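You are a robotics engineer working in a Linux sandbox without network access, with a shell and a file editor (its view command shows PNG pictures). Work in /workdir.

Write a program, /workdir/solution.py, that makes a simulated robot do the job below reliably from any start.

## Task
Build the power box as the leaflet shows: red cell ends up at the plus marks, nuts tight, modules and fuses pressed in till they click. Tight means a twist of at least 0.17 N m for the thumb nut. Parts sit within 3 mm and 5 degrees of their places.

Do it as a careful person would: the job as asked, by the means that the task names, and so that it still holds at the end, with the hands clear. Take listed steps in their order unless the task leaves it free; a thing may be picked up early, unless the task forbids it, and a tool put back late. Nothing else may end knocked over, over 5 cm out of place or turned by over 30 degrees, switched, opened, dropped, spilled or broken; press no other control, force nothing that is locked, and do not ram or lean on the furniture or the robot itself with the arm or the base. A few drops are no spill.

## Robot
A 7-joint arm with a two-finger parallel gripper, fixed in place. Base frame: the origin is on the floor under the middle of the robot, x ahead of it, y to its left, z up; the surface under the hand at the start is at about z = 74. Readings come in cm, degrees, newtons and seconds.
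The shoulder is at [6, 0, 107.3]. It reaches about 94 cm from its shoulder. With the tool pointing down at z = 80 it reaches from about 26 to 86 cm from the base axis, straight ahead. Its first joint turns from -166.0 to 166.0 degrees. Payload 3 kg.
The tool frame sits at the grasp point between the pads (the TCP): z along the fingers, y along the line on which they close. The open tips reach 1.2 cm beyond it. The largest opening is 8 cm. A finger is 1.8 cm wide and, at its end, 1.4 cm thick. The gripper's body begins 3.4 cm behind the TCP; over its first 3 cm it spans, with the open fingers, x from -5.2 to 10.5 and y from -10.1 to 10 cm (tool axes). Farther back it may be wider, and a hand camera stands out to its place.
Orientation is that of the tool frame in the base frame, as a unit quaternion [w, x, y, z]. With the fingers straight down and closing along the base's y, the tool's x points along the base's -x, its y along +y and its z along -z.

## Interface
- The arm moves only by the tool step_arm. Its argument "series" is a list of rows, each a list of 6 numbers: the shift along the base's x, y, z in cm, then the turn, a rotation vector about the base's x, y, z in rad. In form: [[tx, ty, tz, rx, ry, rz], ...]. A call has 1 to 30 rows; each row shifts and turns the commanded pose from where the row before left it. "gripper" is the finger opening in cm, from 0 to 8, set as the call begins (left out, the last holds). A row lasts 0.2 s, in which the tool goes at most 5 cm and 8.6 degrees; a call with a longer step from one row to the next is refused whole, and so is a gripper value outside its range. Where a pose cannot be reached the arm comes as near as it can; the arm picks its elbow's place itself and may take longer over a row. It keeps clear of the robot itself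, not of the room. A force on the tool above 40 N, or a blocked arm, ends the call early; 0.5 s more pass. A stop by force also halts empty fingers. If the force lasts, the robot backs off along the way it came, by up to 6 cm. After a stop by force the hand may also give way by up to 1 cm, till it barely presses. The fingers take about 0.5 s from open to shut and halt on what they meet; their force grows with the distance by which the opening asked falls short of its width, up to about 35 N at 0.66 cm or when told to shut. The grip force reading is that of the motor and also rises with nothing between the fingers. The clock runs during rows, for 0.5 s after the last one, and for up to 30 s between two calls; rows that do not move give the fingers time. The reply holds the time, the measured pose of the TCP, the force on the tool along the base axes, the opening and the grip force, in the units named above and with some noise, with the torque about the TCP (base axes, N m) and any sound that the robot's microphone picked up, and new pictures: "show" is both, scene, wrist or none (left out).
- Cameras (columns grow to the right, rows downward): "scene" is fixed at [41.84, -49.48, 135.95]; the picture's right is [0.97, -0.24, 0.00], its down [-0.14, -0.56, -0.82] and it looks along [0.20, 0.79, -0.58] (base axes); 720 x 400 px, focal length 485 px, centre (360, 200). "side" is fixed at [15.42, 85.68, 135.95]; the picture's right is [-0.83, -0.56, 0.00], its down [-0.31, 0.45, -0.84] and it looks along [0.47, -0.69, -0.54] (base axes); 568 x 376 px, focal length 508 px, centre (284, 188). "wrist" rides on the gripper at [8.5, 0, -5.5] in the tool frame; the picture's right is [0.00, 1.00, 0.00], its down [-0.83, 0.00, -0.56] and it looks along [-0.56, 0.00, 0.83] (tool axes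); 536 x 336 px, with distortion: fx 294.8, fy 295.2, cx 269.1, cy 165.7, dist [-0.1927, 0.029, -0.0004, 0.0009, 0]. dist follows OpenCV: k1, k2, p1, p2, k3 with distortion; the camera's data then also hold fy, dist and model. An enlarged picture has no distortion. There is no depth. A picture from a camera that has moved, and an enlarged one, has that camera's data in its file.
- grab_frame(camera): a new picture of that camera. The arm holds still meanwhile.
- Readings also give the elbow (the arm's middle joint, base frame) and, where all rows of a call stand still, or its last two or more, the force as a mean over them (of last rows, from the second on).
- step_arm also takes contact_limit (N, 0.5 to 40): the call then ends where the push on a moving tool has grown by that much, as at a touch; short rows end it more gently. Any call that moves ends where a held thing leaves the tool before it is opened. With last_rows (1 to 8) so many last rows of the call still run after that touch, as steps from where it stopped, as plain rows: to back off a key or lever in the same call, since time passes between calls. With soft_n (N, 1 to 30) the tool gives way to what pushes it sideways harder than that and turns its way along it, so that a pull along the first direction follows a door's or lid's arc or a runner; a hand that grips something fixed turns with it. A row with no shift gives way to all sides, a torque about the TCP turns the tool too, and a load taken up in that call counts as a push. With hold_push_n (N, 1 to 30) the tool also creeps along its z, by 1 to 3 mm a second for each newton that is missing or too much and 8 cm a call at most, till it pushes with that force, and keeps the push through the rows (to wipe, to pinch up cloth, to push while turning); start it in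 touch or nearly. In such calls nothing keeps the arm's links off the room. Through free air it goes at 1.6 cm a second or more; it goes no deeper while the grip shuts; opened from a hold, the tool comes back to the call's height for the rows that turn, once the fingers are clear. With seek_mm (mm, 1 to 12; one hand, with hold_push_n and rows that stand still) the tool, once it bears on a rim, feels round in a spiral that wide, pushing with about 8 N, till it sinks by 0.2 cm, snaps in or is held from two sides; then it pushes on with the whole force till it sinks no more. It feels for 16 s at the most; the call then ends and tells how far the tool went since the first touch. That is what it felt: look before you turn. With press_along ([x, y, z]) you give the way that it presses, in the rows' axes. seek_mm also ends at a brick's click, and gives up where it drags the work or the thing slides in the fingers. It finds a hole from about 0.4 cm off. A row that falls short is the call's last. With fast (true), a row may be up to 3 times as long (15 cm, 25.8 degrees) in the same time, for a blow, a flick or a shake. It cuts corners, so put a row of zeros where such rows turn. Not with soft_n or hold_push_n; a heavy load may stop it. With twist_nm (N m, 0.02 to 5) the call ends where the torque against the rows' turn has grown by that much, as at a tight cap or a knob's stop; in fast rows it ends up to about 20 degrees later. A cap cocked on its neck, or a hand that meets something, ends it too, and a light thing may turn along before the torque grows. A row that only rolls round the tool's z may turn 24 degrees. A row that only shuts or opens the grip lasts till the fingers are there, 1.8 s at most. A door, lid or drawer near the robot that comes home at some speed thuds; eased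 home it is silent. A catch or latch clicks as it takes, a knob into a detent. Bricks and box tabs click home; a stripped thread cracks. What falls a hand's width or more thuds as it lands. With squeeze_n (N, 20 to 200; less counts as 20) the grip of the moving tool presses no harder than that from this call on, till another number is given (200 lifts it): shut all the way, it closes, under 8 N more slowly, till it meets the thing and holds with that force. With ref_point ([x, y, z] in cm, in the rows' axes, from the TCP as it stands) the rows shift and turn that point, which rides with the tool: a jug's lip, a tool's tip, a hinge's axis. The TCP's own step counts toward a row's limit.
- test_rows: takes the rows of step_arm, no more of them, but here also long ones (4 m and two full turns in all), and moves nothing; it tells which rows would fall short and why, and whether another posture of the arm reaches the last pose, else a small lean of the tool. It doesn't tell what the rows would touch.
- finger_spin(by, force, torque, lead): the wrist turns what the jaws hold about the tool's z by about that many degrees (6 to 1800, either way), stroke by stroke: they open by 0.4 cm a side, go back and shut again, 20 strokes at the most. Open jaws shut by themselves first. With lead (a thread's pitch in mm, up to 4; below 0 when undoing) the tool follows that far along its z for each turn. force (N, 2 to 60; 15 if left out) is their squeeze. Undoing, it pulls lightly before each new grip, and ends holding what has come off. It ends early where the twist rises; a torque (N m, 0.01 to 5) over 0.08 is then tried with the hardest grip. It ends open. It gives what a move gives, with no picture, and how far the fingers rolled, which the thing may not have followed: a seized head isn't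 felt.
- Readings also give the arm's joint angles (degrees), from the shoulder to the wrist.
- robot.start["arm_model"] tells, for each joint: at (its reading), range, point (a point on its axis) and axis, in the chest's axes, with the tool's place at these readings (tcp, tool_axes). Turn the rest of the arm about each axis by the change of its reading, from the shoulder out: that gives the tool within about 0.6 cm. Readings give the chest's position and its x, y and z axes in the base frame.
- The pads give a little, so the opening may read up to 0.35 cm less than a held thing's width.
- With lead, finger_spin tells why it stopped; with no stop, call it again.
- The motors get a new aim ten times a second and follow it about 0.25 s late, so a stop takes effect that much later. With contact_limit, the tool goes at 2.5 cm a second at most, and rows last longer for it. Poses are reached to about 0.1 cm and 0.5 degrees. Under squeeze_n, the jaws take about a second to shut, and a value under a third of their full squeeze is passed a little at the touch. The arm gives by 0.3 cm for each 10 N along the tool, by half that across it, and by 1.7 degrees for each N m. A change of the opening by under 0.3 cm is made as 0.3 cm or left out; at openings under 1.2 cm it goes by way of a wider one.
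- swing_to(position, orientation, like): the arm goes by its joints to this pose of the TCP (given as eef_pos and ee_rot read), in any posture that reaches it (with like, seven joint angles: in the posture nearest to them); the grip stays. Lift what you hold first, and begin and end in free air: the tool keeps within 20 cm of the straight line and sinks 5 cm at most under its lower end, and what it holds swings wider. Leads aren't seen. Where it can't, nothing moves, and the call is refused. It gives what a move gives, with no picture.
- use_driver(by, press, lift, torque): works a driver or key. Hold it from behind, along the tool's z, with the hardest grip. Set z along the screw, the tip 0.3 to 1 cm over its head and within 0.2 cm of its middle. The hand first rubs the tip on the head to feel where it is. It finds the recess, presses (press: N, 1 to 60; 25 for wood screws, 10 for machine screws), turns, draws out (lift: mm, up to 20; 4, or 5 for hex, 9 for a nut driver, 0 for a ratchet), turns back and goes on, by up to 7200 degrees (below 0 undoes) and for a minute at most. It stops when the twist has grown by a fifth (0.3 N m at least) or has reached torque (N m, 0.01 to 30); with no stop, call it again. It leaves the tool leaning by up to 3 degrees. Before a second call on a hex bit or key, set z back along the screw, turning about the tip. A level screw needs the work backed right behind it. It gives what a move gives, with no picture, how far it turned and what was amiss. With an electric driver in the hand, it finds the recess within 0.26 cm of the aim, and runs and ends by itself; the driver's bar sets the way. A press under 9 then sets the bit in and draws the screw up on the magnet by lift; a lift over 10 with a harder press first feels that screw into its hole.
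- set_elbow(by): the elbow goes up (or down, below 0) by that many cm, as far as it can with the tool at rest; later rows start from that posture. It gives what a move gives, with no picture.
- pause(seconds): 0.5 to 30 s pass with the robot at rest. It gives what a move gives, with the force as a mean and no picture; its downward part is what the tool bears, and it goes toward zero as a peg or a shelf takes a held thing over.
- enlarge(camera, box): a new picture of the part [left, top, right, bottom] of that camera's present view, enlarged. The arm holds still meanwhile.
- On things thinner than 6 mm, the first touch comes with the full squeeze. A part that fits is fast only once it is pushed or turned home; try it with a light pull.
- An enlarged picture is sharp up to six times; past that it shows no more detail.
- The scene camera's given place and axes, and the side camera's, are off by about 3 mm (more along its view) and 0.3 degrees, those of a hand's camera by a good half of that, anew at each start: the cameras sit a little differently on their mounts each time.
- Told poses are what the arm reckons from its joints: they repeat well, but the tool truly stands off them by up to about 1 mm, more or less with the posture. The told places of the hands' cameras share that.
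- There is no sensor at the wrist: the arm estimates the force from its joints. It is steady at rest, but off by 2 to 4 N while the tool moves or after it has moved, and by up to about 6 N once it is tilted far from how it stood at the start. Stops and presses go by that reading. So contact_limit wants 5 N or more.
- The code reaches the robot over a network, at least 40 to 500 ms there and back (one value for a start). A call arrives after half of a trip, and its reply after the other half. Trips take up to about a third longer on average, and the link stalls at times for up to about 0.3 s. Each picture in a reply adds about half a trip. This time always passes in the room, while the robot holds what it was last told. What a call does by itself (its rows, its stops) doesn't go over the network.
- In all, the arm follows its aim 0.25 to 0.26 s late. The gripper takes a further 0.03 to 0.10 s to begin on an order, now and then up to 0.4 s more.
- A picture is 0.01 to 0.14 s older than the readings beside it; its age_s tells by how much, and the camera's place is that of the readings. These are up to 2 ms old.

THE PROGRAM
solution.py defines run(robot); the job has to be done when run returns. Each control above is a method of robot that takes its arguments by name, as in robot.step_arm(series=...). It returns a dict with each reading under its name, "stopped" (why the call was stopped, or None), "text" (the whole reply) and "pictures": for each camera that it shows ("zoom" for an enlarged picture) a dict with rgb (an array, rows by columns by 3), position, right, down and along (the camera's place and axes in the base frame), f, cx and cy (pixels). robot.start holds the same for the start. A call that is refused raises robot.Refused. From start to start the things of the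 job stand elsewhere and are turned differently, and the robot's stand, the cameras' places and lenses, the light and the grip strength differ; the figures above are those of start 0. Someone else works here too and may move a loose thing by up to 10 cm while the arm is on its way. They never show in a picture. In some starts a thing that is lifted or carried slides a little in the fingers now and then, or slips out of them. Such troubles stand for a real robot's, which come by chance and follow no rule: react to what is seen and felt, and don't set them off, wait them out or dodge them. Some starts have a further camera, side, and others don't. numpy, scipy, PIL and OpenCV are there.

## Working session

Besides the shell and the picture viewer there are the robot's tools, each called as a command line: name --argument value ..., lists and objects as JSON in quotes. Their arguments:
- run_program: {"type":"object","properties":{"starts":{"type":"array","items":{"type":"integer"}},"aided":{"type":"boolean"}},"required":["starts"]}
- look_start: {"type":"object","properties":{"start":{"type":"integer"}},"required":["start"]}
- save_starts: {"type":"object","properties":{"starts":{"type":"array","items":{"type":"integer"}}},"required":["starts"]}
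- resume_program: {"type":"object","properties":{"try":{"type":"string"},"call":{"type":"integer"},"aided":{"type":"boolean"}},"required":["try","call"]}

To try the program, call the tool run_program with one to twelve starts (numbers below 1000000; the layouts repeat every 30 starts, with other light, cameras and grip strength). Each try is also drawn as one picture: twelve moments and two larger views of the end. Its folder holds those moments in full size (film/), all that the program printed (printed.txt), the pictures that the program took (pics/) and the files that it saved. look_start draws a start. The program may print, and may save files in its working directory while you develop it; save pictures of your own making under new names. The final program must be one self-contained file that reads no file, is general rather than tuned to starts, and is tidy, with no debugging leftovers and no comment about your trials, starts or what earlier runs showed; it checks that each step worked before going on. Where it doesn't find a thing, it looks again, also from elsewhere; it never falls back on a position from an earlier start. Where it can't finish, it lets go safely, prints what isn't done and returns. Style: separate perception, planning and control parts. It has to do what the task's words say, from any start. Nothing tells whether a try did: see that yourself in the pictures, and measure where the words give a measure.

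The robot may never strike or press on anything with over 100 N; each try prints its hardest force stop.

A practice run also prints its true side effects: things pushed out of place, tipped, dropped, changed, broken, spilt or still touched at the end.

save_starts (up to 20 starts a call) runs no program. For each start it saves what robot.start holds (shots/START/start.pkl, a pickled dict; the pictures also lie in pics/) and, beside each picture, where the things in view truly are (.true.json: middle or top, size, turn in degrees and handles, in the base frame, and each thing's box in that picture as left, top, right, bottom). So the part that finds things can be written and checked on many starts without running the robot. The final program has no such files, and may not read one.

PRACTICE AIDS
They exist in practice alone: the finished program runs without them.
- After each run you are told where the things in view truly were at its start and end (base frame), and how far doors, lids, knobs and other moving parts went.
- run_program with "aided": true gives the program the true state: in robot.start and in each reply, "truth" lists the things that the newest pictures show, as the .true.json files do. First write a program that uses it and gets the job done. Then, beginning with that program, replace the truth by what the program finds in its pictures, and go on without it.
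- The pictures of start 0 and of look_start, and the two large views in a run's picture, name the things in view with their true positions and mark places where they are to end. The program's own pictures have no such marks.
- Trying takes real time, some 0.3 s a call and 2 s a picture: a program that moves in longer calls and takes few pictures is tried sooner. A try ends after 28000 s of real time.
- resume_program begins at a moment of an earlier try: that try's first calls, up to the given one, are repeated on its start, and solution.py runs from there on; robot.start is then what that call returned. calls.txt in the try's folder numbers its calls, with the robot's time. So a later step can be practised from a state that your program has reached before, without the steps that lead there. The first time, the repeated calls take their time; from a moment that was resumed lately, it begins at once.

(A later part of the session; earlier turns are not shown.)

```bash
cd /workdir
n=$(grep -n "setback: a thumb nut is not in its place" runs/053_start1339/log.txt | head -1 | cut -d: -f1); sed -n "$((n-18)),$((n+200))p" runs/053_start1339/log.txt | grep -v -E "^\S+ \S+ {7,}|  case \[|    tight" | cut -c1-185 | head -75
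```

```text
[194 412s] in place: the clamp plate
[198 416s] PLAN thumb nut [53.5, 31.9, 74.9] HOME yaw 15>15 pitch -0>0 w 2.45 open 4.45 level 14 true-est [-0.06, 0.09, -0.12] tilt 0/0 dyaw 0
[201 425s]  hover corr [0.08, 0.0] [np.float64(1.0)] true-est [0.02, 0.07, -0.12] tilt 0/0 dyaw 0
[204 430s]  gap 2.24 [0.8, -0.2, -0.7]
[206 434s]  hold: nominal true-est [-0.02, -0.01, 0.08] tilt 1/0 dyaw 0
[207 436s]  ease_in True calls 1 [0.07, 0.05, 0.16] [-0.3, 0.1, -1.4]
[208 439s]  thread [0.11, 0.04, -0.03, 0.51, -0.35, -59.4] [2.6, 0.7, 6.7] None
[209 458s]    ! fingers rolled: 50.0
[209 458s]    ! stopped: the grip shut on nothing
[209 458s]  spin 0.0 ['fingers rolled: 50.0', 'stopped: the grip shut on nothing'] [67.02, 33.93, 86.78] [-0.2, 0.3, -1.4]
[210 460s]    ! fingers rolled: 0.0
[210 460s]    ! stopped: the jaws are shut, and hold nothing
[210 460s]  spin 0.0 ['fingers rolled: 0.0', 'stopped: the jaws are shut, and hold nothing'] [67.02, 33.93, 86.78] [0.1, 0.5, -1.4]
[217 468s] setback: a thumb nut is not in its place
[225 479s]  scene + [('thumb nut', [53.0, 73.0, 75.0])] - []
[228 483s] PLAN thumb nut [50.8, 37.9, 74.9] HOME yaw 30>15 pitch -0>0 w 2.45 open 4.45 level 14 true-est [-0.06, 0.15, -0.12] tilt 0/0 dyaw 0
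[231 492s]  hover corr [0.08, 0.0] [np.float64(1.0)] true-est [0.01, 0.12, -0.12] tilt 0/0 dyaw 0
[234 498s]  gap 2.34 [1.1, 0.9, -1.4]
[236 501s]  hold: nominal true-est [-0.14, 0.02, 0.06] tilt 0/0 dyaw 0
[237 504s]  ease_in True calls 1 [0.01, 0.02, -0.0] [-0.1, 1.5, 0.7]
[238 506s]  thread [0.01, 0.05, -0.03, 0.11, -0.05, -59.61] [-2.4, 1.1, 3.6] None
[239 564s]    ! fingers rolled: 900.0
[240 622s]    ! fingers rolled: 900.0
[241 665s]    ! fingers rolled: 325.0
[241 665s]    ! stopped: the twist at the wrist rose to the torque asked for
[241 665s]  spin 0.35 ['fingers rolled: 325.0', 'stopped: the twist at the wrist rose to the torque asked for'] [66.98, 33.96, 86.53] [-0.7, 0.7, -1.8]
[242 677s]    ! fingers rolled: 2.0
[242 677s]    ! stopped: the twist at the wrist rose to the torque asked for
[242 677s]  spin 0.35 ['fingers rolled: 2.0', 'stopped: the twist at the wrist rose to the torque asked for'] [66.99, 33.96, 86.54] [-0.6, 0.6, -1.1]
[244 678s]  inspect [-0.07, 0.0] sup 1.0 true-est [-0.02, 0.05, -0.05] tilt 0/0 dyaw 0
[244 678s] in place: a thumb nut
[248 682s] PLAN drag thumb nut [52.9, 73.1, 75.3] [-1.5, -2.6, 0.0] pitch 24
[251 706s]  hover corr [0.08, 0.07] [np.float64(0.89)] true-est [0.13, 0.21, -0.21] tilt 90/90 dyaw 0
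[258 718s]  scene + [('thumb nut', [53.0, 73.0, 75.0])] - [('thumb nut', [51.0, 70.0, 75.0])]
[259 718s] PLAN drag thumb nut [52.9, 73.1, 75.3] [-1.5, -2.6, 0.0] pitch 24
[262 742s]  hover corr [0.08, 0.88] [np.float64(0.91)] true-est [0.13, 0.21, -0.21] tilt 90/90 dyaw 0
[269 755s]  scene + [('thumb nut', [52.0, 73.0, 75.0])] - [('thumb nut', [51.0, 70.0, 75.0])]
[270 755s] PLAN thumb nut [52.2, 72.6, 75.3] stage [46.0, 56.0] yaw 71>-225 pitch 30>-48 w 2.45 open 4.45 level 4 true-est [0.04, -0.24, -0.21] tilt 47/90 dyaw 0
[273 770s]  scene + [] - [('thumb nut', [52.0, 73.0, 75.0])]
[273 770s] setback: the thumb nut is not where it was
[276 775s]  scene + [('thumb nut', [52.0, 73.0, 75.0])] - []
[278 778s]  scene + [] - [('thumb nut', [52.0, 73.0, 75.0])]
[278 778s] setback: a thumb nut is not where it was
[280 782s]  scene + [('thumb nut', [52.0, 73.0, 75.0])] - []
[282 784s]  scene + [] - [('thumb nut', [52.0, 73.0, 75.0])]
[282 784s] setback: a thumb nut is not where it was
[284 787s]  scene + [('thumb nut', [52.0, 73.0, 75.0])] - []
[286 789s]  scene + [] - [('thumb nut', [52.0, 73.0, 75.0])]
[286 789s] setback: a thumb nut is not where it was
[288 792s]  scene + [('thumb nut', [52.0, 73.0, 75.0])] - []
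[290 794s]  scene + [] - [('thumb nut', [52.0, 73.0, 75.0])]
[290 794s] setback: a thumb nut is not where it was
[292 797s]  scene + [('thumb nut', [52.0, 73.0, 75.0])] - []
[295 799s]  scene + [] - [('thumb nut', [52.0, 72.0, 75.0])]
[295 799s] setback: a thumb nut is not where it was
[297 802s]  scene + [('thumb nut', [52.0, 73.0, 75.0])] - []
[300 805s] PLAN thumb nut [52.2, 72.5, 74.9] stage [46.0, 56.0] yaw 45>45 pitch 24>24 w 2.45 open 4.45 level 4 true-est [-0.04, -0.08, 0.18] tilt 47/0 dyaw 0
[302 815s]  hover corr [0.0, 0.0] [] true-est [-0.04, -0.08, 0.18] tilt 47/0 dyaw 0
[305 821s]  gap 2.4 [0.5, 0.7, -0.9]
[308 824s]  hold: nominal true-est [0.05, -0.16, -0.22] tilt 49/0 dyaw 0
[309 829s]  release: tool-goal [0.04, -0.05, -0.03, -0.04, -0.21, -0.35] [1.2, 0.0, 0.4]
[315 837s]  scene + [('thumb nut', [46.0, 56.0, 75.0])] - []
[318 839s] PLAN thumb nut [46.0, 55.8, 74.9] HOME yaw 45>15 pitch -0>0 w 2.45 open 4.45 level 14 true-est [-0.03, -0.12, 0.18] tilt 47/0 dyaw 0
[321 848s]  scene + [] - [('thumb nut', [46.0, 56.0, 75.0])]
[321 848s] setback: the thumb nut is not where it was
[324 852s]  scene + [('thumb nut', [46.0, 56.0, 75.0])] - []
[327 856s]  scene + [] - [('thumb nut', [46.0, 56.0, 75.0])]
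[327 856s] setback: a thumb nut is not where it was
[329 860s]  scene + [('thumb nut', [46.0, 56.0, 75.0])] - []
[332 864s] PLAN thumb nut [46.0, 55.8, 74.9] HOME yaw -255>75 pitch -0>-0 w 2.45 open 4.45 level 15 true-est [-0.02, -0.14, 0.18] tilt 47/0 dyaw 0
[334 875s]  hover corr [0.0, 0.0] [] true-est [-0.02, -0.14, 0.18] tilt 47/0 dyaw 0
[337 881s]  gap 2.21 [0.1, -0.5, -0.4]
[340 886s]  hold: nominal true-est [0.05, 0.01, -0.13] tilt 46/0 dyaw 0
[340 886s] setback: a thumb nut has slid in the fingers
[347 910s]  hold: nominal true-est [0.17, -0.01, -0.15] tilt 47/0 dyaw 0
```

```bash
cd /workdir && ls src dev && wc -l src/*.py && cat dev/build.sh
```

```text
dev:
base.py
brief.sh
build.sh
caseP.pkl
caseP2.pkl
dims.py
dims_case.py
dims_case2.py
dims_case3.py
dims_pad.py
dims_parts.py
ed.py
handgrid.py
lib.py
mount0.pkl
rep.py
sh.py
sheet.py
src_036
src_042
src_044
t_base.py
t_cal.py
t_cal2.py
t_case.py
t_det.py
t_fam.py
t_far.py
t_flip.py
t_hold.py
t_hold2.py
t_hold3.py
t_hold4.py
t_logs.py
t_nut.py
t_odd.py
t_plan.py
t_refit.py
t_seen.py
t_strat.py
t_topple.py
t_upd.py
truth.py
x_1.py
x_exp.py
x_fuse.py
x_log.py
x_log_036.py
x_survey.py
x_t0.py

src:
10_geometry.py
20_models.py
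30_vision.py
35_calibration.py
40_finding.py
45_scene.py
47_checks.py
50_kinematics.py
55_room.py
60_transfers.py
65_steps.py
70_arm.py
75_lookout.py
80_hand.py
90_job.py
   157 src/10_geometry.py
   224 src/20_models.py
   192 src/30_vision.py
    27 src/35_calibration.py
   198 src/40_finding.py
   267 src/45_scene.py
    45 src/47_checks.py
    87 src/50_kinematics.py
    76 src/55_room.py
   241 src/60_transfers.py
   231 src/65_steps.py
   109 src/70_arm.py
   115 src/75_lookout.py
   289 src/80_hand.py
   114 src/90_job.py
  2372 total
#!/bin/bash
# build.sh [extra files]: src/*.py (+ extras) -> solution.py
cd /workdir
python3 - "$@" <<'PY'
import sys,glob,ast
parts=[open(f).read().strip('\n') for f in sorted(glob.glob('src/*.py'))+sys.argv[1:]]
s='\n\n\n'.join(parts)+'\n'
ast.parse(s); open('solution.py','w').write(s)
PY
```

```bash
cd /workdir && cat src/10_*.py src/2*.py
```

```text
"""Builds the power box as its leaflet shows: cells, links, clamp plate, thumb nuts, modules, fuses.

The wrist camera finds the things by their colours and locates them by fitting models to their edges.
A part that lies the wrong way up is turned by setting it down and taking it anew. Each part is
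measured in the fingers before it goes in, and checked by sight or by feel once it is there.

Lengths are in cm, angles in degrees, and poses are 4 x 4 matrices in the base frame.
The parts of the file are: geometry, models, perception, planning, control, and the job.
"""
import itertools
import re

import cv2
import numpy as np
from scipy.spatial import ConvexHull, QhullError
from scipy.spatial.transform import Rotation


# ======================================================================================
# Geometry
# ======================================================================================

X, Y, Z = np.eye(3)


class Trouble(Exception):
    """A step did not work out; the text says what was seen or felt."""


class DeadEnd(Exception):
    """A step cannot be done, and trying it again would do harm."""


def unit(v):
    return np.asarray(v, float) / np.linalg.norm(v)


def turn(axis, degrees):
    """The pose that turns about an axis through the origin."""
    return pose(rotation=Rotation.from_rotvec(unit(axis) * np.radians(degrees)).as_matrix())


def pose(position=(0, 0, 0), rotation=np.eye(3)):
    m = np.eye(4)
    m[:3, :3], m[:3, 3] = rotation, position
    return m


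def shift(x=0.0, y=0.0, z=0.0):
    return pose((x, y, z))


def raised(where, height):
    return shift(z=height) @ where


def inverse(m):
    return pose(-m[:3, :3].T @ m[:3, 3], m[:3, :3].T)


def apply(m, points):
    return np.asarray(points, float) @ m[:3, :3].T + m[:3, 3]


def nudged(m, step):
    """The pose shifted by step[:3] and turned about its own origin by the vector step[3:]."""
    return pose(m[:3, 3] + step[:3], Rotation.from_rotvec(step[3:]).as_matrix() @ m[:3, :3])


def difference(a, b):
    """The step for which nudged(a, step) is b."""
    return np.r_[b[:3, 3] - a[:3, 3], Rotation.from_matrix(b[:3, :3] @ a[:3, :3].T).as_rotvec()]


def apart(a, b):
    """Distance and angle between two poses."""
    step = difference(a, b)
    return np.linalg.norm(step[:3]), np.degrees(np.linalg.norm(step[3:]))


def between(a, b, length, angle):
    """Poses on the straight way from a to b (without a), at most a length and an angle apart."""
    far, wide = apart(a, b)
    count = int(max(1, np.ceil(far / length), np.ceil(wide / angle)))
    step = difference(a, b)
    return [nudged(a, step * (i + 1) / count) for i in range(count)]


def heading(v):
    return np.degrees(np.arctan2(v[1], v[0]))


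def wrapped(degrees):
    return (degrees + 180.0) % 360.0 - 180.0


def angle_between(a, b):
    return np.degrees(np.arccos(np.clip(unit(a) @ unit(b), -1, 1)))


class Solid:
    """A convex body of one colour. A mark is a flat print or the mouth of a hole."""

    def __init__(self, vertices, colour, mark=False):
        self.vertices, self.colour, self.mark = np.asarray(vertices, float), colour, mark
        self.planes = np.unique(ConvexHull(self.vertices).equations.round(7), axis=0)
        self.low, self.high = self.vertices.min(0), self.vertices.max(0)

    def entry(self, origin, rays):
        """How far along each ray the body begins; infinite where the ray misses it."""
        slope = rays @ self.planes[:, :3].T
        slope[np.abs(slope) < 1e-9] = 1e-9
        reach = -(self.planes[:, :3] @ origin + self.planes[:, 3]) / slope
        near = np.where(slope < 0, reach, -np.inf).max(1)
        far = np.where(slope > 0, reach, np.inf).min(1)
        return np.where((near <= far) & (near > 0), near, np.inf)

    def distance(self, points):
        """A lower bound of each point's distance from the body; negative inside."""
        return (points @ self.planes[:, :3].T + self.planes[:, 3]).max(1)


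def block(x, y, z, colour, bevel=0.0, mark=False):
    """A box over three ranges, with bevelled edges."""
    middle = np.mean([x, y, z], axis=1)
    half = np.abs(np.diff([x, y, z], axis=1)).ravel() / 2
    signs = np.array(list(itertools.product((-1, 1), repeat=3)))
    insets = bevel * (1 - np.eye(3)) if bevel else np.zeros((1, 3))
    return Solid(np.vstack([middle + signs * (half - inset) for inset in insets]), colour, mark)


def drum(radius, z, colour, bevels=(0.0, 0.0), at=(0.0, 0.0), mark=False, sides=32):
    """An upright cylinder over a range of z, with bevelled rims."""
    rings = [(radius, z[0] + bevels[0]), (radius, z[1] - bevels[1])]
    rings += [(radius - bevel, end) for bevel, end in zip(bevels, z) if bevel]
    a = np.arange(sides) * 2 * np.pi / sides
    return Solid(np.vstack([np.c_[at[0] + r * np.cos(a), at[1] + r * np.sin(a), np.full(sides, h)]
                            for r, h in rings]), colour, mark)


def film(level, layer=1):
    """The range of z of a mark on a face; a negative layer lies under the face."""
    return tuple(sorted((level + 0.002 * (layer - np.sign(layer)), level + 0.002 * layer)))


def disc(radius, level, colour, layer=1, at=(0.0, 0.0)):
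    return drum(radius, film(level, layer), colour, at=at, mark=True, sides=32 if radius > 1 else 20)


def patch(at, size, level, colour, layer=1):
    x, y = [(c - s / 2, c + s / 2) for c, s in zip(at, size)]
    return block(x, y, film(level, layer), colour, mark=True)


def span(size):
    return (-size / 2, size / 2)


# ======================================================================================
# Models of the parts and of the hand
# ======================================================================================

# Each colour's look beside a mid-grey table, and the family that it is sorted into.
COLOURS = {
    "table": ((105, 105, 105), "grey"), "grey": ((100, 100, 100), "grey"), "white": ((165, 165, 165), "grey"),
    "paper": ((165, 165, 165), None), "steel": ((100, 100, 100), "grey"), "brass": ((120, 88, 12), "yellow"),
    "yellow": ((185, 145, 15), "yellow"), "dull yellow": ((120, 88, 12), "yellow"),
    "pale yellow": ((145, 130, 80), "yellow"), "well": ((70, 48, 12), None),
    "red": ((160, 35, 28), "red"), "red hole": ((70, 18, 14), None),
    "blue": ((45, 100, 150), "blue"), "navy": ((35, 70, 145), "blue"), "green": ((25, 115, 40), "green"),
    "orange": ((190, 85, 12), "orange"), "copper": ((125, 52, 15), "orange"),
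    "black": ((42, 42, 42), "dark"), "black hole": ((14, 14, 14), "dark"), "unknown": (None, None),
}
COLOUR_NAMES = list(COLOURS)
FAMILIES = ["dark", "red", "orange", "yellow", "green", "blue", "grey", None]
VIVID = 6                        # the families before this index stand out from the table

DECK = 4.45                      # the case's top face over the table
WELL_FLOOR = 1.5
POST_TOP = 11.55
POST_X = (-8.6, -3.0)
WELLS = [(x, y) for x in POST_X for y in (2.3, -2.3)]
MODULE_HOLES = {"usb module": (3.7, 3.0), "lamp module": (9.1, 3.0)}
FUSE_SLOTS = {"yellow fuse": (2.8, -3.5), "green fuse": (6.3, -3.5), "orange fuse": (9.8, -3.5)}
HOLDER_SLOTS = (-4.0, 0.0, 4.0)
HOLDER_TOP, HOLDER_FLOOR = 2.2, 0.4
CELL_LENGTH, LINK_HEIGHT, PLATE_HEIGHT, NUT_HEIGHT = 7.0, 1.3, 1.0, 1.7
MODULE_STEM, MODULE_HEIGHT, FUSE_HEIGHT = 3.0, 4.0, 3.4


def surface_points(solids, spacing):
    """Points spread over the faces and edges of solids, for clearance checks."""
    clouds = []
    for solid in solids:
        for a, b, c in solid.vertices[ConvexHull(solid.vertices).simplices]:
            n = int(np.ceil(2 * max(np.linalg.norm(b - a), np.linalg.norm(c - a)) / spacing))
            i, j = np.nonzero(np.add.outer(np.arange(n + 1), np.arange(n + 1)) <= n)
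            clouds.append(a + np.outer(i / n, b - a) + np.outer(j / n, c - a))
    cloud = np.vstack(clouds)
    cloud = cloud[np.argsort(-np.linalg.norm(cloud - cloud.mean(0), axis=1))]
    return cloud[np.unique(np.floor(cloud / spacing), axis=0, return_index=True)[1]]


def skin_of(solids, spacing):
    """Points over a thing's outside, their normals (as long as their areas are large) and their families."""
    corners = np.vstack([s.vertices for s in solids])
    low, size = corners.min(0), np.ptp(corners, axis=0)
    counts = np.maximum(np.round(size / spacing), 2).astype(int)
    points, normals, families = [], [], []
    for axis, side in itertools.product(range(3), (-1, 1)):
        flat = np.where(np.arange(3) == axis, 1, counts)
        origin = low + size / 2 + side * 1e4 * np.eye(3)[axis]
        rays = low + (np.indices(flat).reshape(3, -1).T + 0.5) * size / flat - origin
        entries = np.array([s.entry(origin, rays) for s in solids])
        for ray, entry, solid in zip(rays, entries.min(0), [solids[i] for i in entries.argmin(0)]):
            if np.isfinite(entry):
                points.append(origin + entry * ray)
                normal = solid.planes[np.argmax(solid.planes @ np.r_[points[-1], 1.0]), :3]
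                normals.append(normal * abs(normal[axis]) * np.prod(size / flat) / size[axis])
                families.append(FAMILIES.index(COLOURS[solid.colour][1]))
    return np.array(points, np.float32), np.array(normals, np.float32), np.array(families)


class Kind:
    """One sort of thing: its shape, the ways it can rest, and how many of them there are.

    'period' is the turn about its own z after which it looks the same; 0 for a round thing.
    """

    def __init__(self, name, solids, period, tilts=(), count=1, spacing=0.25):
        self.name, self.solids, self.period, self.count = name, solids, period, count
        self.body = [s for s in solids if not s.mark]
        self.corners = np.vstack([s.vertices for s in self.body])
        self.middle = (self.corners.min(0) + self.corners.max(0)) / 2
        self.radius = np.linalg.norm(self.corners - self.middle, axis=1).max()
        self.points = surface_points(self.body, spacing)
        self.skin, self.normals, self.families = skin_of(solids, 0.23 * self.radius ** 0.68)
        self.rests = [self.resting(tilt) for tilt in (np.eye(4),) + tuple(tilts)]

    def resting(self, tilt):
        """The tilted thing with its middle over the origin and its lowest point at z = 0."""
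        x, y, _ = apply(tilt, self.middle)
        return shift(-x, -y, -apply(tilt, self.corners)[:, 2].min()) @ tilt


def case_solids():
    solids = [block(span(24.88), span(13.88), (0.0, 1.6), "black", 0.35),
              block(span(24.6), span(13.6), (1.42, DECK - 0.002), "yellow")]
    solids += [disc(1.667, DECK, "well", at=at) for at in WELLS]
    solids += [disc(1.45, DECK, "well", at=at) for at in MODULE_HOLES.values()]
    solids += [patch(at, (1.0, 3.0), DECK, "well") for at in FUSE_SLOTS.values()]
    return solids + [drum(0.33, (DECK, POST_TOP), "unknown", at=(x, 0), sides=12) for x in POST_X]


def cell_solids():
    top = CELL_LENGTH
    return [drum(1.605, (0.0, 5.64), "blue", (0.12, 0.0)), drum(1.605, (5.64, top - 0.14), "red"),
            drum(1.605, (top - 0.14, top), "blue", (0.0, 0.12)), disc(1.3, 0.0, "grey", -1),
            disc(1.48, top, "red"), disc(0.71, top, "grey", 2)]


def link_solids():
    return [block(span(1.82), span(6.6), (0.0, 0.25), "copper", 0.03),
            block(span(1.72), span(2.8), (0.25, LINK_HEIGHT), "black", 0.04),
            disc(0.38, LINK_HEIGHT, "black hole"), disc(0.38, 0.0, "red hole", -1)]


def plate_solids():
    holes = [disc(0.38, level, "red hole", layer, (x, 0))
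             for x in (-2.8, 2.8) for level, layer in ((PLATE_HEIGHT, 1), (0.0, -1))]
    return [block(span(9.6), span(3.6), (0.0, PLATE_HEIGHT), "red", 0.04)] + holes


def nut_solids():
    return [drum(0.72, (0.0, 0.5), "brass"), drum(1.24, (0.5, NUT_HEIGHT), "black", (0.1, 0.1)),
            disc(0.34, NUT_HEIGHT, "black hole"), disc(0.34, 0.0, "black hole", -1)]


def module_solids(colour):
    return [drum(1.4, (0.0, MODULE_STEM), "black", (0.1, 0.0)),
            drum(1.803, (MODULE_STEM, MODULE_HEIGHT), colour, (0.0, 0.12))]


def usb_solids():
    sockets = [patch((0, y), (1.31, 0.55), MODULE_HEIGHT, "black hole") for y in (-0.5, 0.5)]
    tongues = [patch((0, y + 0.086), (1.12, 0.2), MODULE_HEIGHT, "white", 2) for y in (-0.5, 0.5)]
    return module_solids("navy") + sockets + tongues


def lamp_solids():
    rings = ((1.155, "white"), (0.955, "black"), (0.304, "white"))
    return module_solids("black") + [disc(r, MODULE_HEIGHT, c, i + 1) for i, (r, c) in enumerate(rings)]


def fuse_solids(colour):
    blades = [block(span(0.1), (side * 0.36, side * 1.16), (0.0, 1.2), "steel") for side in (-1, 1)]
    return blades + [block(span(0.9), span(2.9), (1.2, FUSE_HEIGHT), colour, 0.06)]


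def holder_solids():
    slots = [patch((x, 0), (1.08, 3.09), HOLDER_TOP, "black hole") for x in HOLDER_SLOTS]
    return [block(span(11.6), span(5.0), (0.0, HOLDER_TOP), "black", 0.04)] + slots


def leaflet_solids():
    """A board that leans back from its lower edge, which runs along x; it faces -y."""
    drawings = [("dull yellow", [(7.7, 1.2), (19.8, 1.2), (19.8, 7.9), (7.7, 7.9)]),
                ("dull yellow", [(-5.4, 3.8), (-4.2, 6.8), (0.3, 7.1), (5.8, 5.8), (5.8, 4.5), (4.0, 1.5)]),
                ("dull yellow", [(-18.2, 21.1), (-16.5, 24.8), (-8.5, 22.9), (-8.5, 21.8), (-10.2, 19.3)]),
                ("pale yellow", [(-20.1, 3.2), (-20.1, 4.8), (-15.0, 7.2), (-9.2, 5.6), (-9.2, 4.4), (-11.5, 0.9)]),
                ("pale yellow", [(7.1, 9.8), (7.1, 12.1), (11.6, 14.3), (16.5, 13.1), (16.5, 12.0), (15.3, 9.8)]),
                ("pale yellow", [(-3.8, 20.9), (-3.2, 22.5), (0.3, 23.1), (4.2, 22.2), (3.9, 20.7), (2.6, 19.3)])]

    def sheet(outline, z, colour, mark):
        return Solid(apply(turn(X, 60.4), [(x, y, level) for x, y in outline for level in z]), colour, mark)

    return ([sheet(list(itertools.product(span(42.0), (0.0, 30.1))), (-0.3, 0.0), "paper", False)]
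            + [sheet(outline, film(0.0), colour, True) for colour, outline in drawings])


UPSIDE_DOWN, ON_X_FACE, ON_Y_FACE = turn(X, 180), turn(Y, 90), turn(X, 90)
CASE = Kind("case", case_solids(), 360, spacing=0.4)
LEAFLET = Kind("leaflet", leaflet_solids(), 360, spacing=1.2)
HOLDER = Kind("fuse holder", holder_solids(), 180, spacing=0.3)
CELL = Kind("cell", cell_solids(), 0, (UPSIDE_DOWN, ON_X_FACE), 4)
LINK = Kind("copper link", link_solids(), 180, (UPSIDE_DOWN, ON_X_FACE), 2)
PLATE = Kind("clamp plate", plate_solids(), 180, (ON_Y_FACE,))
NUT = Kind("thumb nut", nut_solids(), 0, (UPSIDE_DOWN, ON_X_FACE), 2)
USB = Kind("usb module", usb_solids(), 360, (UPSIDE_DOWN, turn(Y, 82)))
LAMP = Kind("lamp module", lamp_solids(), 0, (UPSIDE_DOWN, turn(Y, 82)))
FUSES = [Kind(colour + " fuse", fuse_solids(colour), 180, (UPSIDE_DOWN, ON_X_FACE, ON_Y_FACE))
         for colour in ("yellow", "green", "orange")]
LARGE_KINDS = [CASE, LEAFLET]
PORTABLE_KINDS = [PLATE, CELL, USB, LINK, LAMP, NUT] + FUSES
KINDS = LARGE_KINDS + [HOLDER] + PORTABLE_KINDS

# The wrist camera's nominal pose in the tool frame.
MOUNT = pose((8.5, 0.0, -5.5), np.c_[Y, -unit((12.5, 0, 8.5)), unit((-8.5, 0, 12.5))])
TIP = 1.17                       # how far the finger tips reach beyond the TCP
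PAD_MIDDLE = 0.3


def pad_solids(gap):
    """The finger ends as the wrist camera sees them."""
    solids = []
    for side in (-1, 1):
        inner, back, outer = [side * (gap / 2 + t) for t in (0.0, 0.974, 1.464)]
        shank = [(x, y + side * flare, z) for x in (-0.85, 0.95) for y in (back - 0.15 * side, outer + 0.1 * side)
                 for flare, z in ((0.0, -0.586), (1.3, -2.6))]
        solids += [block(span(1.644), (inner, back), (-0.585, 1.003), "black"),
                   block((0.52, 0.822), (back, outer), (-0.585, 1.003), "white"), Solid(shank, "unknown")]
    return solids


def finger_solids(gap):
    """The whole fingers, for clearance checks."""
    solids = []
    for side in (-1, 1):
        inner, outer = side * gap / 2, side * (gap / 2 + 1.47)
        end = [(x * w, y, z) for x in (-1, 1) for y in (inner, outer)
               for w, z in ((0.66, TIP), (0.87, 0.95), (0.9, -0.6))]
        shank = [(x * w, inner + side * t, z) for x in (-1, 1)
                 for w, z, thickness in ((0.95, -0.6, (0.8, 1.6)), (1.05, -2.5, (1.2, 2.7)), (1.05, -3.4, (1.2, 2.7)))
                 for t in thickness]
        solids += [Solid(end, "black"), Solid(shank, "white")]
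    return solids


def hand_solids():
    """The gripper's body, the camera and the flange, for clearance checks."""
    palm = [(x * w, y * 10.2, z) for x in (-1, 1) for y in (-1, 1)
            for w, z in ((1.6, -3.4), (2.3, -5.7), (3.1, -10.0), (3.1, -12.5))]
    camera = block(span(2.7), span(2.5), (-2.9, 0.05), "black")
    bracket = [(x, y, z + t) for x, z in ((8.6, -7.4), (2.5, -9.6)) for y in (-0.8, 0.8) for t in (-0.6, 0.6)]
    return [Solid(palm, "white"), block((-5.25, -2.0), span(3.4), (-9.0, -4.65), "black"),
            Solid(apply(MOUNT, camera.vertices), "black"), Solid(bracket, "black"),
            drum(4.6, (-19.0, -11.0), "white", sides=12), block(span(7.0), (-10.0, 10.0), (-15.5, -11.0), "white")]


HAND = hand_solids()
```

```bash
cd /workdir && cat src/30_*.py src/35_*.py src/40_*.py
```

```text
# ======================================================================================
# Perception: pictures, and fitting models to their edges
# ======================================================================================

def features(rgb):
    """Colour shares, which shading leaves alone, and the logarithm of the brightness."""
    total = rgb.sum(-1, keepdims=True) + 24.0
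    return np.concatenate([3.0 * (rgb + 8.0) / total, np.log(total)], -1).astype(np.float32)


def colour_steps():
    """For each pair of colours, the weights that read their difference in features as 1."""
    table = np.full((len(COLOURS), len(COLOURS), 4), np.nan, np.float32)
    for (i, (a, _)), (j, (b, _)) in itertools.product(enumerate(COLOURS.values()), repeat=2):
        if a and b:
            change = features(np.array(a, float)) - features(np.array(b, float))
            if np.linalg.norm(change) > 0.2:
                weights = change * (1, 1, 1, 0.15 if np.linalg.norm(change[:3]) > 0.45 else 1)
                table[i, j] = weights / (weights @ change)
    return table


COLOUR_STEPS = colour_steps()


class View:
    """A picture without distortion, with the pose of its camera (x right, y down, z ahead)."""

    def __init__(self, picture, gap, gain=(1.0, 1.0, 1.0), mounting=np.eye(4)):
        axes = np.c_[picture["right"], picture["down"], picture["along"]]
        self.told = pose(picture["position"], Rotation.from_matrix(axes).as_matrix())
        self.camera = self.told @ mounting
        self.fingers = (pad_solids(gap), self.told @ inverse(MOUNT))
        self.f, self.centre = picture["f"], np.array([picture["cx"], picture["cy"]]) - 0.5
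        self.rgb = np.asarray(picture["rgb"], np.float32) * np.float32(gain)
        self.size = np.array(self.rgb.shape[1::-1])
        self.features = features(cv2.GaussianBlur(self.rgb, (0, 0), 0.8))

    @property
    def origin(self):
        return self.camera[:3, 3]

    def project(self, points):
        local = (np.asarray(points, float) - self.origin) @ self.camera[:3, :3]
        return self.f * local[..., :2] / np.maximum(local[..., 2:], 0.5) + self.centre

    def rays(self, pixels):
        flat = (np.asarray(pixels, float) - self.centre) / self.f
        return np.concatenate([flat, np.ones_like(flat[..., :1])], -1) @ self.camera[:3, :3].T

    def on_level(self, pixels, z):
        rays = self.rays(pixels)
        return self.origin + rays * ((z - self.origin[2]) / np.minimum(rays[..., 2:], -1e-3))

    def scale(self, point):
        """Pixels to the cm at a point."""
        return self.f / max((point - self.origin) @ self.camera[:3, 2], 1.0)

    def sharpness(self, point):
        """How finely the view tells where a thing lies; a flat view tells its distance poorly."""
        return self.scale(point) * min(1.0, 1.5 * unit(self.origin - point)[2])

    def shows(self, pixels, border=0.0):
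        return ((pixels >= border) & (pixels <= self.size - 1 - border)).all(-1)


def sample(image, pixels):
    return cv2.remap(image, pixels[..., 0].astype(np.float32), pixels[..., 1].astype(np.float32),
                     cv2.INTER_LINEAR, borderMode=cv2.BORDER_REPLICATE)


def trace(view, pixels, bodies):
    """The solid that each pixel shows among (solids, pose) pairs, or None for the table."""
    rays = view.rays(pixels)
    depth, hit = np.full(len(pixels), np.inf), np.full(len(pixels), -1)
    every = []
    for solids, where in bodies:
        origin, local = apply(inverse(where), view.origin), rays @ where[:3, :3]
        for solid in solids:
            outline = view.project(apply(where, solid.vertices))
            near = np.flatnonzero(((pixels >= outline.min(0)) & (pixels <= outline.max(0))).all(1))
            if len(near):
                entry = solid.entry(origin, local[near])
                nearer = entry < depth[near]
                depth[near[nearer]], hit[near[nearer]] = entry[nearer], len(every)
            every.append(solid)
    return hit, every


def expected_edges(view, solids, where, others, spacing=5.0):
    """Points on a model's visible colour edges, their outward normals and the change of colour."""
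    owner, ends, share, normals = [], [], [], []
    for index, solid in enumerate(solids):
        flat = view.project(apply(where, solid.vertices))
        ring = cv2.convexHull(flat.astype(np.float32), returnPoints=False).ravel()
        following = np.roll(ring, -1)
        sides = flat[following] - flat[ring]
        lengths = np.linalg.norm(sides, axis=1) + 1e-9
        total = np.cumsum(lengths)
        along = np.arange(spacing / 2, total[-1], max(spacing, total[-1] / 200))
        side = np.searchsorted(total, along)
        owner.append(np.full(len(side), index))
        ends.append(np.c_[ring[side], following[side]])
        share.append(1 - (total[side] - along) / lengths[side])
        normals.append(sides[side][:, ::-1] * (1, -1) / lengths[side, None])
    points = np.vstack([s.vertices[e[:, 0]] * (1 - t[:, None]) + s.vertices[e[:, 1]] * t[:, None]
                        for s, e, t in zip(solids, ends, share)])
    owner, normals = np.concatenate(owner), np.vstack(normals)
    pixels = view.project(apply(where, points))
    probes = np.vstack([pixels + normals * step for step in (-0.7, -2.5, 0.7, 3.0)])
    hit, every = trace(view, probes, [(solids, where)] + list(others))
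    colours = np.array([COLOUR_NAMES.index(s.colour) for s in every] + [COLOUR_NAMES.index("table")])
    inner, deep, outer, wide = colours[hit].reshape(4, -1)
    keep = ((hit[:len(owner)] == owner) & (inner == deep) & (outer == wide) & view.shows(pixels, 4)
            & np.isfinite(COLOUR_STEPS[inner, outer, 0]))
    source = np.c_[owner, np.vstack(ends), np.concatenate(share)]
    return points[keep], normals[keep], COLOUR_STEPS[inner, outer][keep], source[keep]


def locate_edges(view, pixels, normals, changes, reach):
    """Where the expected change of colour lies along each normal, and whether it was found."""
    steps = np.arange(-np.ceil(reach) - 4, np.ceil(reach) + 5)
    lines = pixels[:, None] + normals[:, None] * steps[None, :, None]
    aside = normals[:, None, ::-1] * (1.2, -1.2)
    profile = sum(sample(view.features, lines + k * aside) for k in (-1, 0, 1)) / 3
    level = np.einsum("nkc,nc->nk", profile, changes)
    rise = (level[:, :-4] - level[:, 4:])[:, 2:-2] * view.shows(lines[:, 4:-4], 2)
    peak = (rise >= np.roll(rise, 1, 1)) & (rise >= np.roll(rise, -1, 1))
    weight = np.minimum(rise, 0.9) * peak * np.exp(-0.5 * (steps[4:-4] / (0.9 * reach)) ** 2)
    best, rows = weight.argmax(1), np.arange(len(pixels))
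    fine = np.arange(-2.75, 3.0, 0.5)
    lines = pixels[:, None] + normals[:, None] * (steps[4:-4][best, None] + fine)[..., None]
    colour = sum(sample(view.rgb, lines + k * aside) for k in (-1, 0, 1)) / 3
    inner, outer = colour[:, :2].mean(1), colour[:, -2:].mean(1)
    contrast = inner - outer
    share = np.einsum("nkc,nc->nk", colour - outer[:, None], contrast) / ((contrast ** 2).sum(1, keepdims=True) + 1e-6)
    offset = steps[4:-4][best] - 3.0 + 0.5 * np.clip(share, -0.1, 1.1).sum(1)
    return offset, (rise[rows, best] > 0.22) & (weight[rows, best] > 0)


class Edges:
    """A model's edge points together with the places where a picture shows them."""

    def __init__(self, view, solids, where, others, reach):
        points, normals, changes, source = expected_edges(view, solids, where, others)
        self.view, self.expected = view, len(points)
        found, offset = np.zeros(0, bool), np.zeros(0)
        pixels = view.project(apply(where, points))
        if self.expected:
            offset, found = locate_edges(view, pixels, normals, changes, reach)
        self.points, self.normals, self.source = points[found], normals[found], source[found]
        self.seen = (pixels + normals * offset[:, None])[found]

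    def misfit(self, where):
        return ((self.view.project(apply(where, self.points)) - self.seen) * self.normals).sum(1)

    def support(self, where, within):
        return np.sum(np.abs(self.misfit(where)) < within) / max(self.expected, 12)


def robust_solve(misfit, start, spread, tolerance, rounds, worth=60.0):
    """Least squares that discounts outliers.

    'spread' is each unknown's prior spread about zero; the misfits count as 'worth' independent ones at most.
    """
    x = np.array(start, float)
    for _ in range(rounds):
        r = misfit(x)
        slopes = np.stack([(misfit(x + 1e-4 * e) - r) / 1e-4 for e in np.eye(len(x))], 1)
        weights = min(1.0, worth / max(len(r), 1)) / (1 + (r / tolerance) ** 2) ** 2 / max(tolerance, 0.7) ** 2
        normal = slopes.T @ (slopes * weights[:, None]) + np.diag(1 / spread ** 2)
        x -= np.linalg.solve(normal, slopes.T @ (weights * r) + x / spread ** 2)
    return x


def fit(view, solids, guess, freedom, others=(), reach=0.4, axes=np.eye(3), within=0.045):
    """Moves a model onto its edges. 'freedom' holds the prior spreads along and about 'axes'.

    Returns the pose and the share of the expected edges that the picture shows within a distance.
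    """
    spread = np.r_[freedom[:3], np.radians(freedom[3:])]

    def moved(x):
        return nudged(guess, np.r_[axes @ x[:3], axes @ x[3:]])

    x, scale = np.zeros(6), view.scale(guess[:3, 3])
    for pixels in np.geomspace(max(reach * scale, 3.0), 3.0, 4):
        edges = Edges(view, solids, moved(x), others, pixels)
        x = robust_solve(lambda v: edges.misfit(moved(v)), x, spread, max(0.45 * pixels, 1.0), 4)
    return moved(x), edges.support(moved(x), max(1.3, within * scale))


def calibrate(pad_views, case_views, case):
    """How the camera truly sits on the hand and the case's pose, from all the views together; and each view's support.

    'pad_views' are (view, finger gap) pairs; 'case_views' are (view, other bodies) pairs.
    The pads are so near the camera that a small error moves them far, so the fit is begun from several guesses.
    """
    spread = np.r_[[0.2] * 3, np.radians([0.5] * 3), 1.0, 1.0, 0.5, 1e-4, 1e-4, 0.05]
    models = [(view, pad_solids(gap), ()) for view, gap in pad_views]
    models += [(view, CASE.solids, others) for view, others in case_views]

    def place(v):
        for view, _ in pad_views + case_views:
            view.camera = view.told @ nudged(np.eye(4), v[:6])
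        return [view.told @ inverse(MOUNT) for view, _ in pad_views] + [nudged(case, v[6:])] * len(case_views)

    def fitted(x):
        for reach in (14.0, 14.0, 8.0, 5.0, 3.0, 3.0):
            edges = [Edges(view, solids, where, rest, reach) for (view, solids, rest), where in zip(models, place(x))]
            x = robust_solve(lambda v: np.concatenate([e.misfit(where) for e, where in zip(edges, place(v))]),
                             x, spread, max(0.45 * reach, 1.0), 4, 600.0)
        return x, [e.support(where, 2.0) for e, where in zip(edges, place(x))]

    guesses = [np.r_[right, down, np.zeros(10)] for right, down in itertools.product((0.0, -0.3, 0.3), repeat=2)]
    x, supports = max(map(fitted, guesses), key=lambda result: sum(result[1]))
    place(x)
    return nudged(np.eye(4), x[:6]), nudged(case, x[6:]), supports

# ======================================================================================
# Perception: finding things by their colours and outlines
# ======================================================================================

HUES = {"red": (-25, 12), "orange": (12, 35), "yellow": (33, 75), "green": (75, 175), "blue": (175, 270)}


def ramp(values, zero, one):
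    return np.clip((values - zero) / (one - zero), 0.0, 1.0)


def white_balance(rgb):
    """The gain that makes the table, which fills most of the picture, mid-grey."""
    pixels = np.asarray(rgb, np.float32).reshape(-1, 3)
    shares = features(pixels)[:, :3]
    plain = np.abs(shares - np.median(shares, 0)).max(1) < 0.08
    return 105.0 / np.median(pixels[plain], 0)


def memberships(rgb, scale):
    """How surely each pixel belongs to each vivid family, from 0 to 1; 'scale' is in pixels to the cm."""
    hue, _, value = cv2.split(cv2.cvtColor(rgb, cv2.COLOR_RGB2HSV))
    hue = np.where(hue > 300.0, hue - 360.0, hue)
    vivid = ramp((value - rgb.min(2)) / (0.2 * value + 9.0), 0.7, 1.3)
    grey = (rgb.mean(2) * (1 - vivid)).astype(np.float32)
    wide = int(9.0 * scale) | 1
    cleared = cv2.morphologyEx(cv2.blur(grey, (3, 3)), cv2.MORPH_CLOSE, np.ones((wide, wide), np.uint8))
    table = cv2.blur(cleared, (wide // 2, wide // 2))
    dark = (1 - vivid) * ramp(rgb.mean(2) / np.maximum(table, 70.0), 0.77, 0.55)
    tints = [vivid * ramp(hue, low - 3, low + 3) * ramp(hue, high + 3, high - 3) for low, high in HUES.values()]
    return np.stack([dark] + tints, -1).astype(np.float32)


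class Evidence:
    """The colours of a picture that the things known so far do not explain."""

    def __init__(self, view, table):
        self.view, self.table = view, table
        scale = view.scale(view.on_level(view.size / 2, table))
        size = np.round(view.size * min(1.0, 9.0 / scale)).astype(int)
        self.shrink = size / view.size
        small = cv2.resize(view.rgb, tuple(size), interpolation=cv2.INTER_AREA)
        self.members = memberships(cv2.GaussianBlur(small, (0, 0), 0.6), scale * self.shrink[0])
        self.masks = {}

    def pixels(self, points):
        return (self.view.project(points) + 0.5) * self.shrink - 0.5

    def explained_by(self, solids, where):
        """How far each pixel is accounted for by one body. Things of many colours account for any."""
        key = (id(solids), where.tobytes())
        if key not in self.masks:
            taken = np.zeros(self.members.shape[:2], np.float32)
            for solid in solids:
                corners = apply(where, solid.vertices)
                outline = cv2.convexHull(np.clip(self.pixels(corners) * 8, -1e5, 1e5).astype(np.int32))
                mask = np.zeros(taken.shape, np.uint8)
                cv2.fillConvexPoly(mask, outline, 1, shift=3)
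                rim = self.view.scale(corners.mean(0)) * self.shrink[0] * (3.0 if solids is LEAFLET.solids else 0.4)
                cv2.polylines(mask, [outline], True, 1, int(np.clip(rim, 2, 60)), shift=3)
                family = FAMILIES.index(COLOURS[solid.colour][1])
                if family < VIVID:
                    taken = np.maximum(taken, mask * np.minimum(3 * self.members[..., family], 1))
                elif solid.colour not in ("grey", "steel"):
                    taken = np.maximum(taken, mask)
            self.masks[key] = (taken, solids)
        return self.masks[key][0]

    def discount(self, bodies):
        """Sets what each family gains at each pixel, given the bodies that are known."""
        taken = np.zeros(self.members.shape[:2], np.float32)
        for solids, where in bodies:
            taken = np.maximum(taken, self.explained_by(solids, where))
        self.free = np.pad(1 - taken, 1)
        plain = -0.5 * self.members.max(-1, keepdims=True)
        gains = np.concatenate([2 * self.members - 1, plain, 0 * plain], -1)
        self.gains = np.pad(gains, ((1, 1), (1, 1), (0, 0))) * self.free[..., None]

    def rate(self, kind, poses):
        """For each pose: the area that matches less that which does not, the area open to view, and the whole."""
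        poses = np.asarray(poses, np.float32)
        points = kind.skin @ poses[:, :3, :3].transpose(0, 2, 1) + poses[:, None, :3, 3]
        sight = np.einsum("mi,mij->mj", self.view.origin - points.mean(1), poses[:, :3, :3])
        areas = np.maximum(sight @ kind.normals.T, 0) / np.linalg.norm(sight, axis=1, keepdims=True)
        pixels = np.clip(self.pixels(points) + 1.5, 0, np.array(self.free.shape[::-1]) - 1).astype(int)
        column, row = pixels.transpose(2, 0, 1)
        matching, vivid = areas * self.gains[row, column, kind.families], areas * (kind.families < VIVID)
        return matching.sum(1), (vivid * self.free[row, column]).sum(1), vivid.sum(1)

    def match(self, kind, where):
        """How well the colours match where the thing is open to view (up to 1), and the share that is."""
        score, open_area, whole = [v[0] for v in self.rate(kind, [where])]
        return score / max(open_area, 0.1 * whole), open_area / whole

    def clutter(self, kind, where):
        """The share of unexplained colour on a ring round a thing; high on floors, doors and drawings."""
        outline = cv2.convexHull(self.pixels(apply(where, kind.corners)).round().astype(np.int32) + 1)
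        outside = np.ones(self.free.shape, np.uint8)
        cv2.fillConvexPoly(outside, outline, 0)
        away = cv2.distanceTransform(outside, cv2.DIST_L2, 3) / (self.view.scale(where[:3, 3]) * self.shrink[0])
        ring = self.gains[(away > 0.8) & (away < 2.5), VIVID]
        return -2 * ring.mean() if len(ring) else 1.0

    def anchors(self):
        """The middles of unexplained patches of colour, the widest first: (width, family, pixel)."""
        found = []
        for family in range(VIVID):
            depth = cv2.distanceTransform((self.gains[..., family] > 0.1).astype(np.uint8), cv2.DIST_L2, 5)
            depth = cv2.GaussianBlur(depth, (0, 0), 0.8)
            peaks = (depth >= cv2.dilate(depth, np.ones((9, 9), np.uint8))) & (depth > 1.2)
            for row, column in np.argwhere(peaks):
                pixel = (np.array([column, row]) - 0.5) / self.shrink - 0.5
                spot = self.view.on_level(pixel, self.table + 1.0)
                width = 2 * depth[row, column] / (self.view.scale(spot) * self.shrink[0])
                if width > (0.25 if FAMILIES[family] == "blue" else 0.7) and spot[0] > 25.0:
                    found.append((width, family, pixel))
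        return sorted(found, key=lambda anchor: -anchor[0])

    def unexplained(self, family, pixel):
        column, row = ((pixel + 0.5) * self.shrink + 1.0).astype(int)
        return self.gains[row, column, family] > 0.1

    def guesses(self, kind, rest, level, family, pixel):
        """Poses of a resting thing that put a family of colours on a pixel; one for each likely heading."""
        turning = 360 if abs(rest[2, 2]) < 0.9 else kind.period if kind is not USB else 0
        step = float(np.clip(40.0 / kind.radius, 5.0, 15.0))
        keys, normals = kind.skin[kind.families == family], kind.normals[kind.families == family]
        eye, ray, best = self.view.origin, self.view.rays(pixel), []
        for yaw in np.arange(0.0, max(turning, 1.0), step):
            start = shift(z=level) @ turn(Z, yaw) @ rest
            facing = apply(start, keys[normals @ start[:3, :3].T @ ray < 0])
            facing = facing[::max(1, len(facing) // int(12 + 3 * kind.radius if turning else 100))]
            if len(facing):
                poses = np.repeat(start[None], len(facing), 0)
                poses[:, :3, 3] += eye + np.outer((facing[:, 2] - eye[2]) / ray[2], ray) - facing
                scores = self.rate(kind, poses)[0]
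                best.append((scores.max(), yaw, poses[scores.argmax()]))
        chosen = []
        for score, yaw, where in sorted(best, key=lambda guess: -guess[0]):
            if score > 0 and len(chosen) < 4 and all(abs(wrapped(yaw - other)) > 50 for other, _ in chosen):
                chosen.append((yaw, where))
        return [self.climb(kind, where, step if turning else 0.0) for _, where in chosen]

    def climb(self, kind, where, angle):
        """Slides and turns a pose to the best match nearby: (score, pose)."""
        moves = np.array(list(itertools.product((0, -1, 1), (0, -1, 1), (0, -1, 1) if angle else (0,))))
        size, middle = 1.0, apply(where, kind.middle)
        for _ in range(12):
            poses = np.repeat(where[None], len(moves), 0)
            turns = Rotation.from_euler("z", 0.5 * size * angle * moves[:, 2:], degrees=True).as_matrix()
            poses[:, :3, 3] -= middle
            poses[:, :3] = turns @ poses[:, :3]
            poses[:, :3, 3] += middle + np.c_[moves[:, :2], np.zeros(len(moves))] * size * (0.2 + 0.05 * kind.radius)
            scores = self.rate(kind, poses)[0]
            where, size = poses[scores.argmax()], size * (0.5 if scores.argmax() == 0 else 1.0)
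            middle = apply(where, kind.middle)
            if size < 0.3:
                break
        return scores.max(), where


def blade_evidence(view, where, others):
    """Whether a fuse's bare blades lie where the pose has them: from about -0.4 to 1."""
    sides = [(0.0, side * y, z) for side in (-1, 1) for y in (0.36, 1.16) for z in np.linspace(0.1, 0.9, 7)]
    tips = [(0.0, side * y, 0.0) for side in (-1, 1) for y in np.linspace(0.45, 1.05, 6)]
    across = np.array([Y] * len(sides) + [Z] * len(tips)) * max(0.1, 1.2 / view.scale(where[:3, 3]))
    pixels = view.project(apply(where, [sides + tips + k * across for k in (-3, -1, 1, 3)]))
    hit = trace(view, pixels.reshape(-1, 2), [(FUSES[0].body[-1:], where)] + list(others))[0].reshape(4, -1)
    bare = ((hit < 0) & view.shows(pixels, 3)).all(0)
    a, b, c, d = sample(view.features[..., 3], pixels)
    evidence = np.mean(bare * (np.minimum(np.abs(c - b - (d - a) / 3) / 0.04, 1.4) - 0.4))
    if where[2, 2] < -0.9:
        colours = sample(view.rgb, view.project(apply(where, [tips + x * X for x in (-0.22, -0.08, 0.0, 0.08, 0.22)])))
        pale = colours.min(-1) > np.maximum(0.5 * colours.max(-1), 45.0)
        striped = pale[1:4].any(0) & ~pale[0] & ~pale[4]
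        evidence += np.mean((hit[1, len(sides):] == 0) * np.where(striped, 1.0, -0.4))
    return evidence


def blades_matched(view, where, others):
    """A lying fuse's pose, turned end for end if from above its blades show on the other side of its body."""
    middle = apply(where, FUSES[0].body[-1].vertices.mean(0))
    other = shift(*middle) @ turn(Z, 180) @ shift(*-middle) @ where
    if abs(where[2, 2]) > 0.5 or angle_between(view.origin - middle, Z) > 50.0:
        return where
    return other if blade_evidence(view, other, others) > blade_evidence(view, where, others) + 0.25 else where


def sockets_matched(view, where):
    """The USB module's pose, turned about its axis till its sockets match the picture best."""
    grid = np.mgrid[-0.9:0.9:37j, -0.9:0.9:37j].reshape(2, -1).T
    points, shade = np.c_[grid, np.full(len(grid), MODULE_HEIGHT)], np.full(len(grid), 0.5)
    for solid in USB.solids[2:]:
        shade[((grid >= solid.low[:2]) & (grid <= solid.high[:2])).all(1)] = 1.5 if solid.colour == "white" else 0.0
    poses = [where @ turn(Z, yaw) for yaw in range(0, 360, 4)]
    seen = sample(view.rgb.mean(2), view.project([apply(p, points) for p in poses]))
    return poses[np.argmax(seen @ (shade - shade.mean()))]
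```

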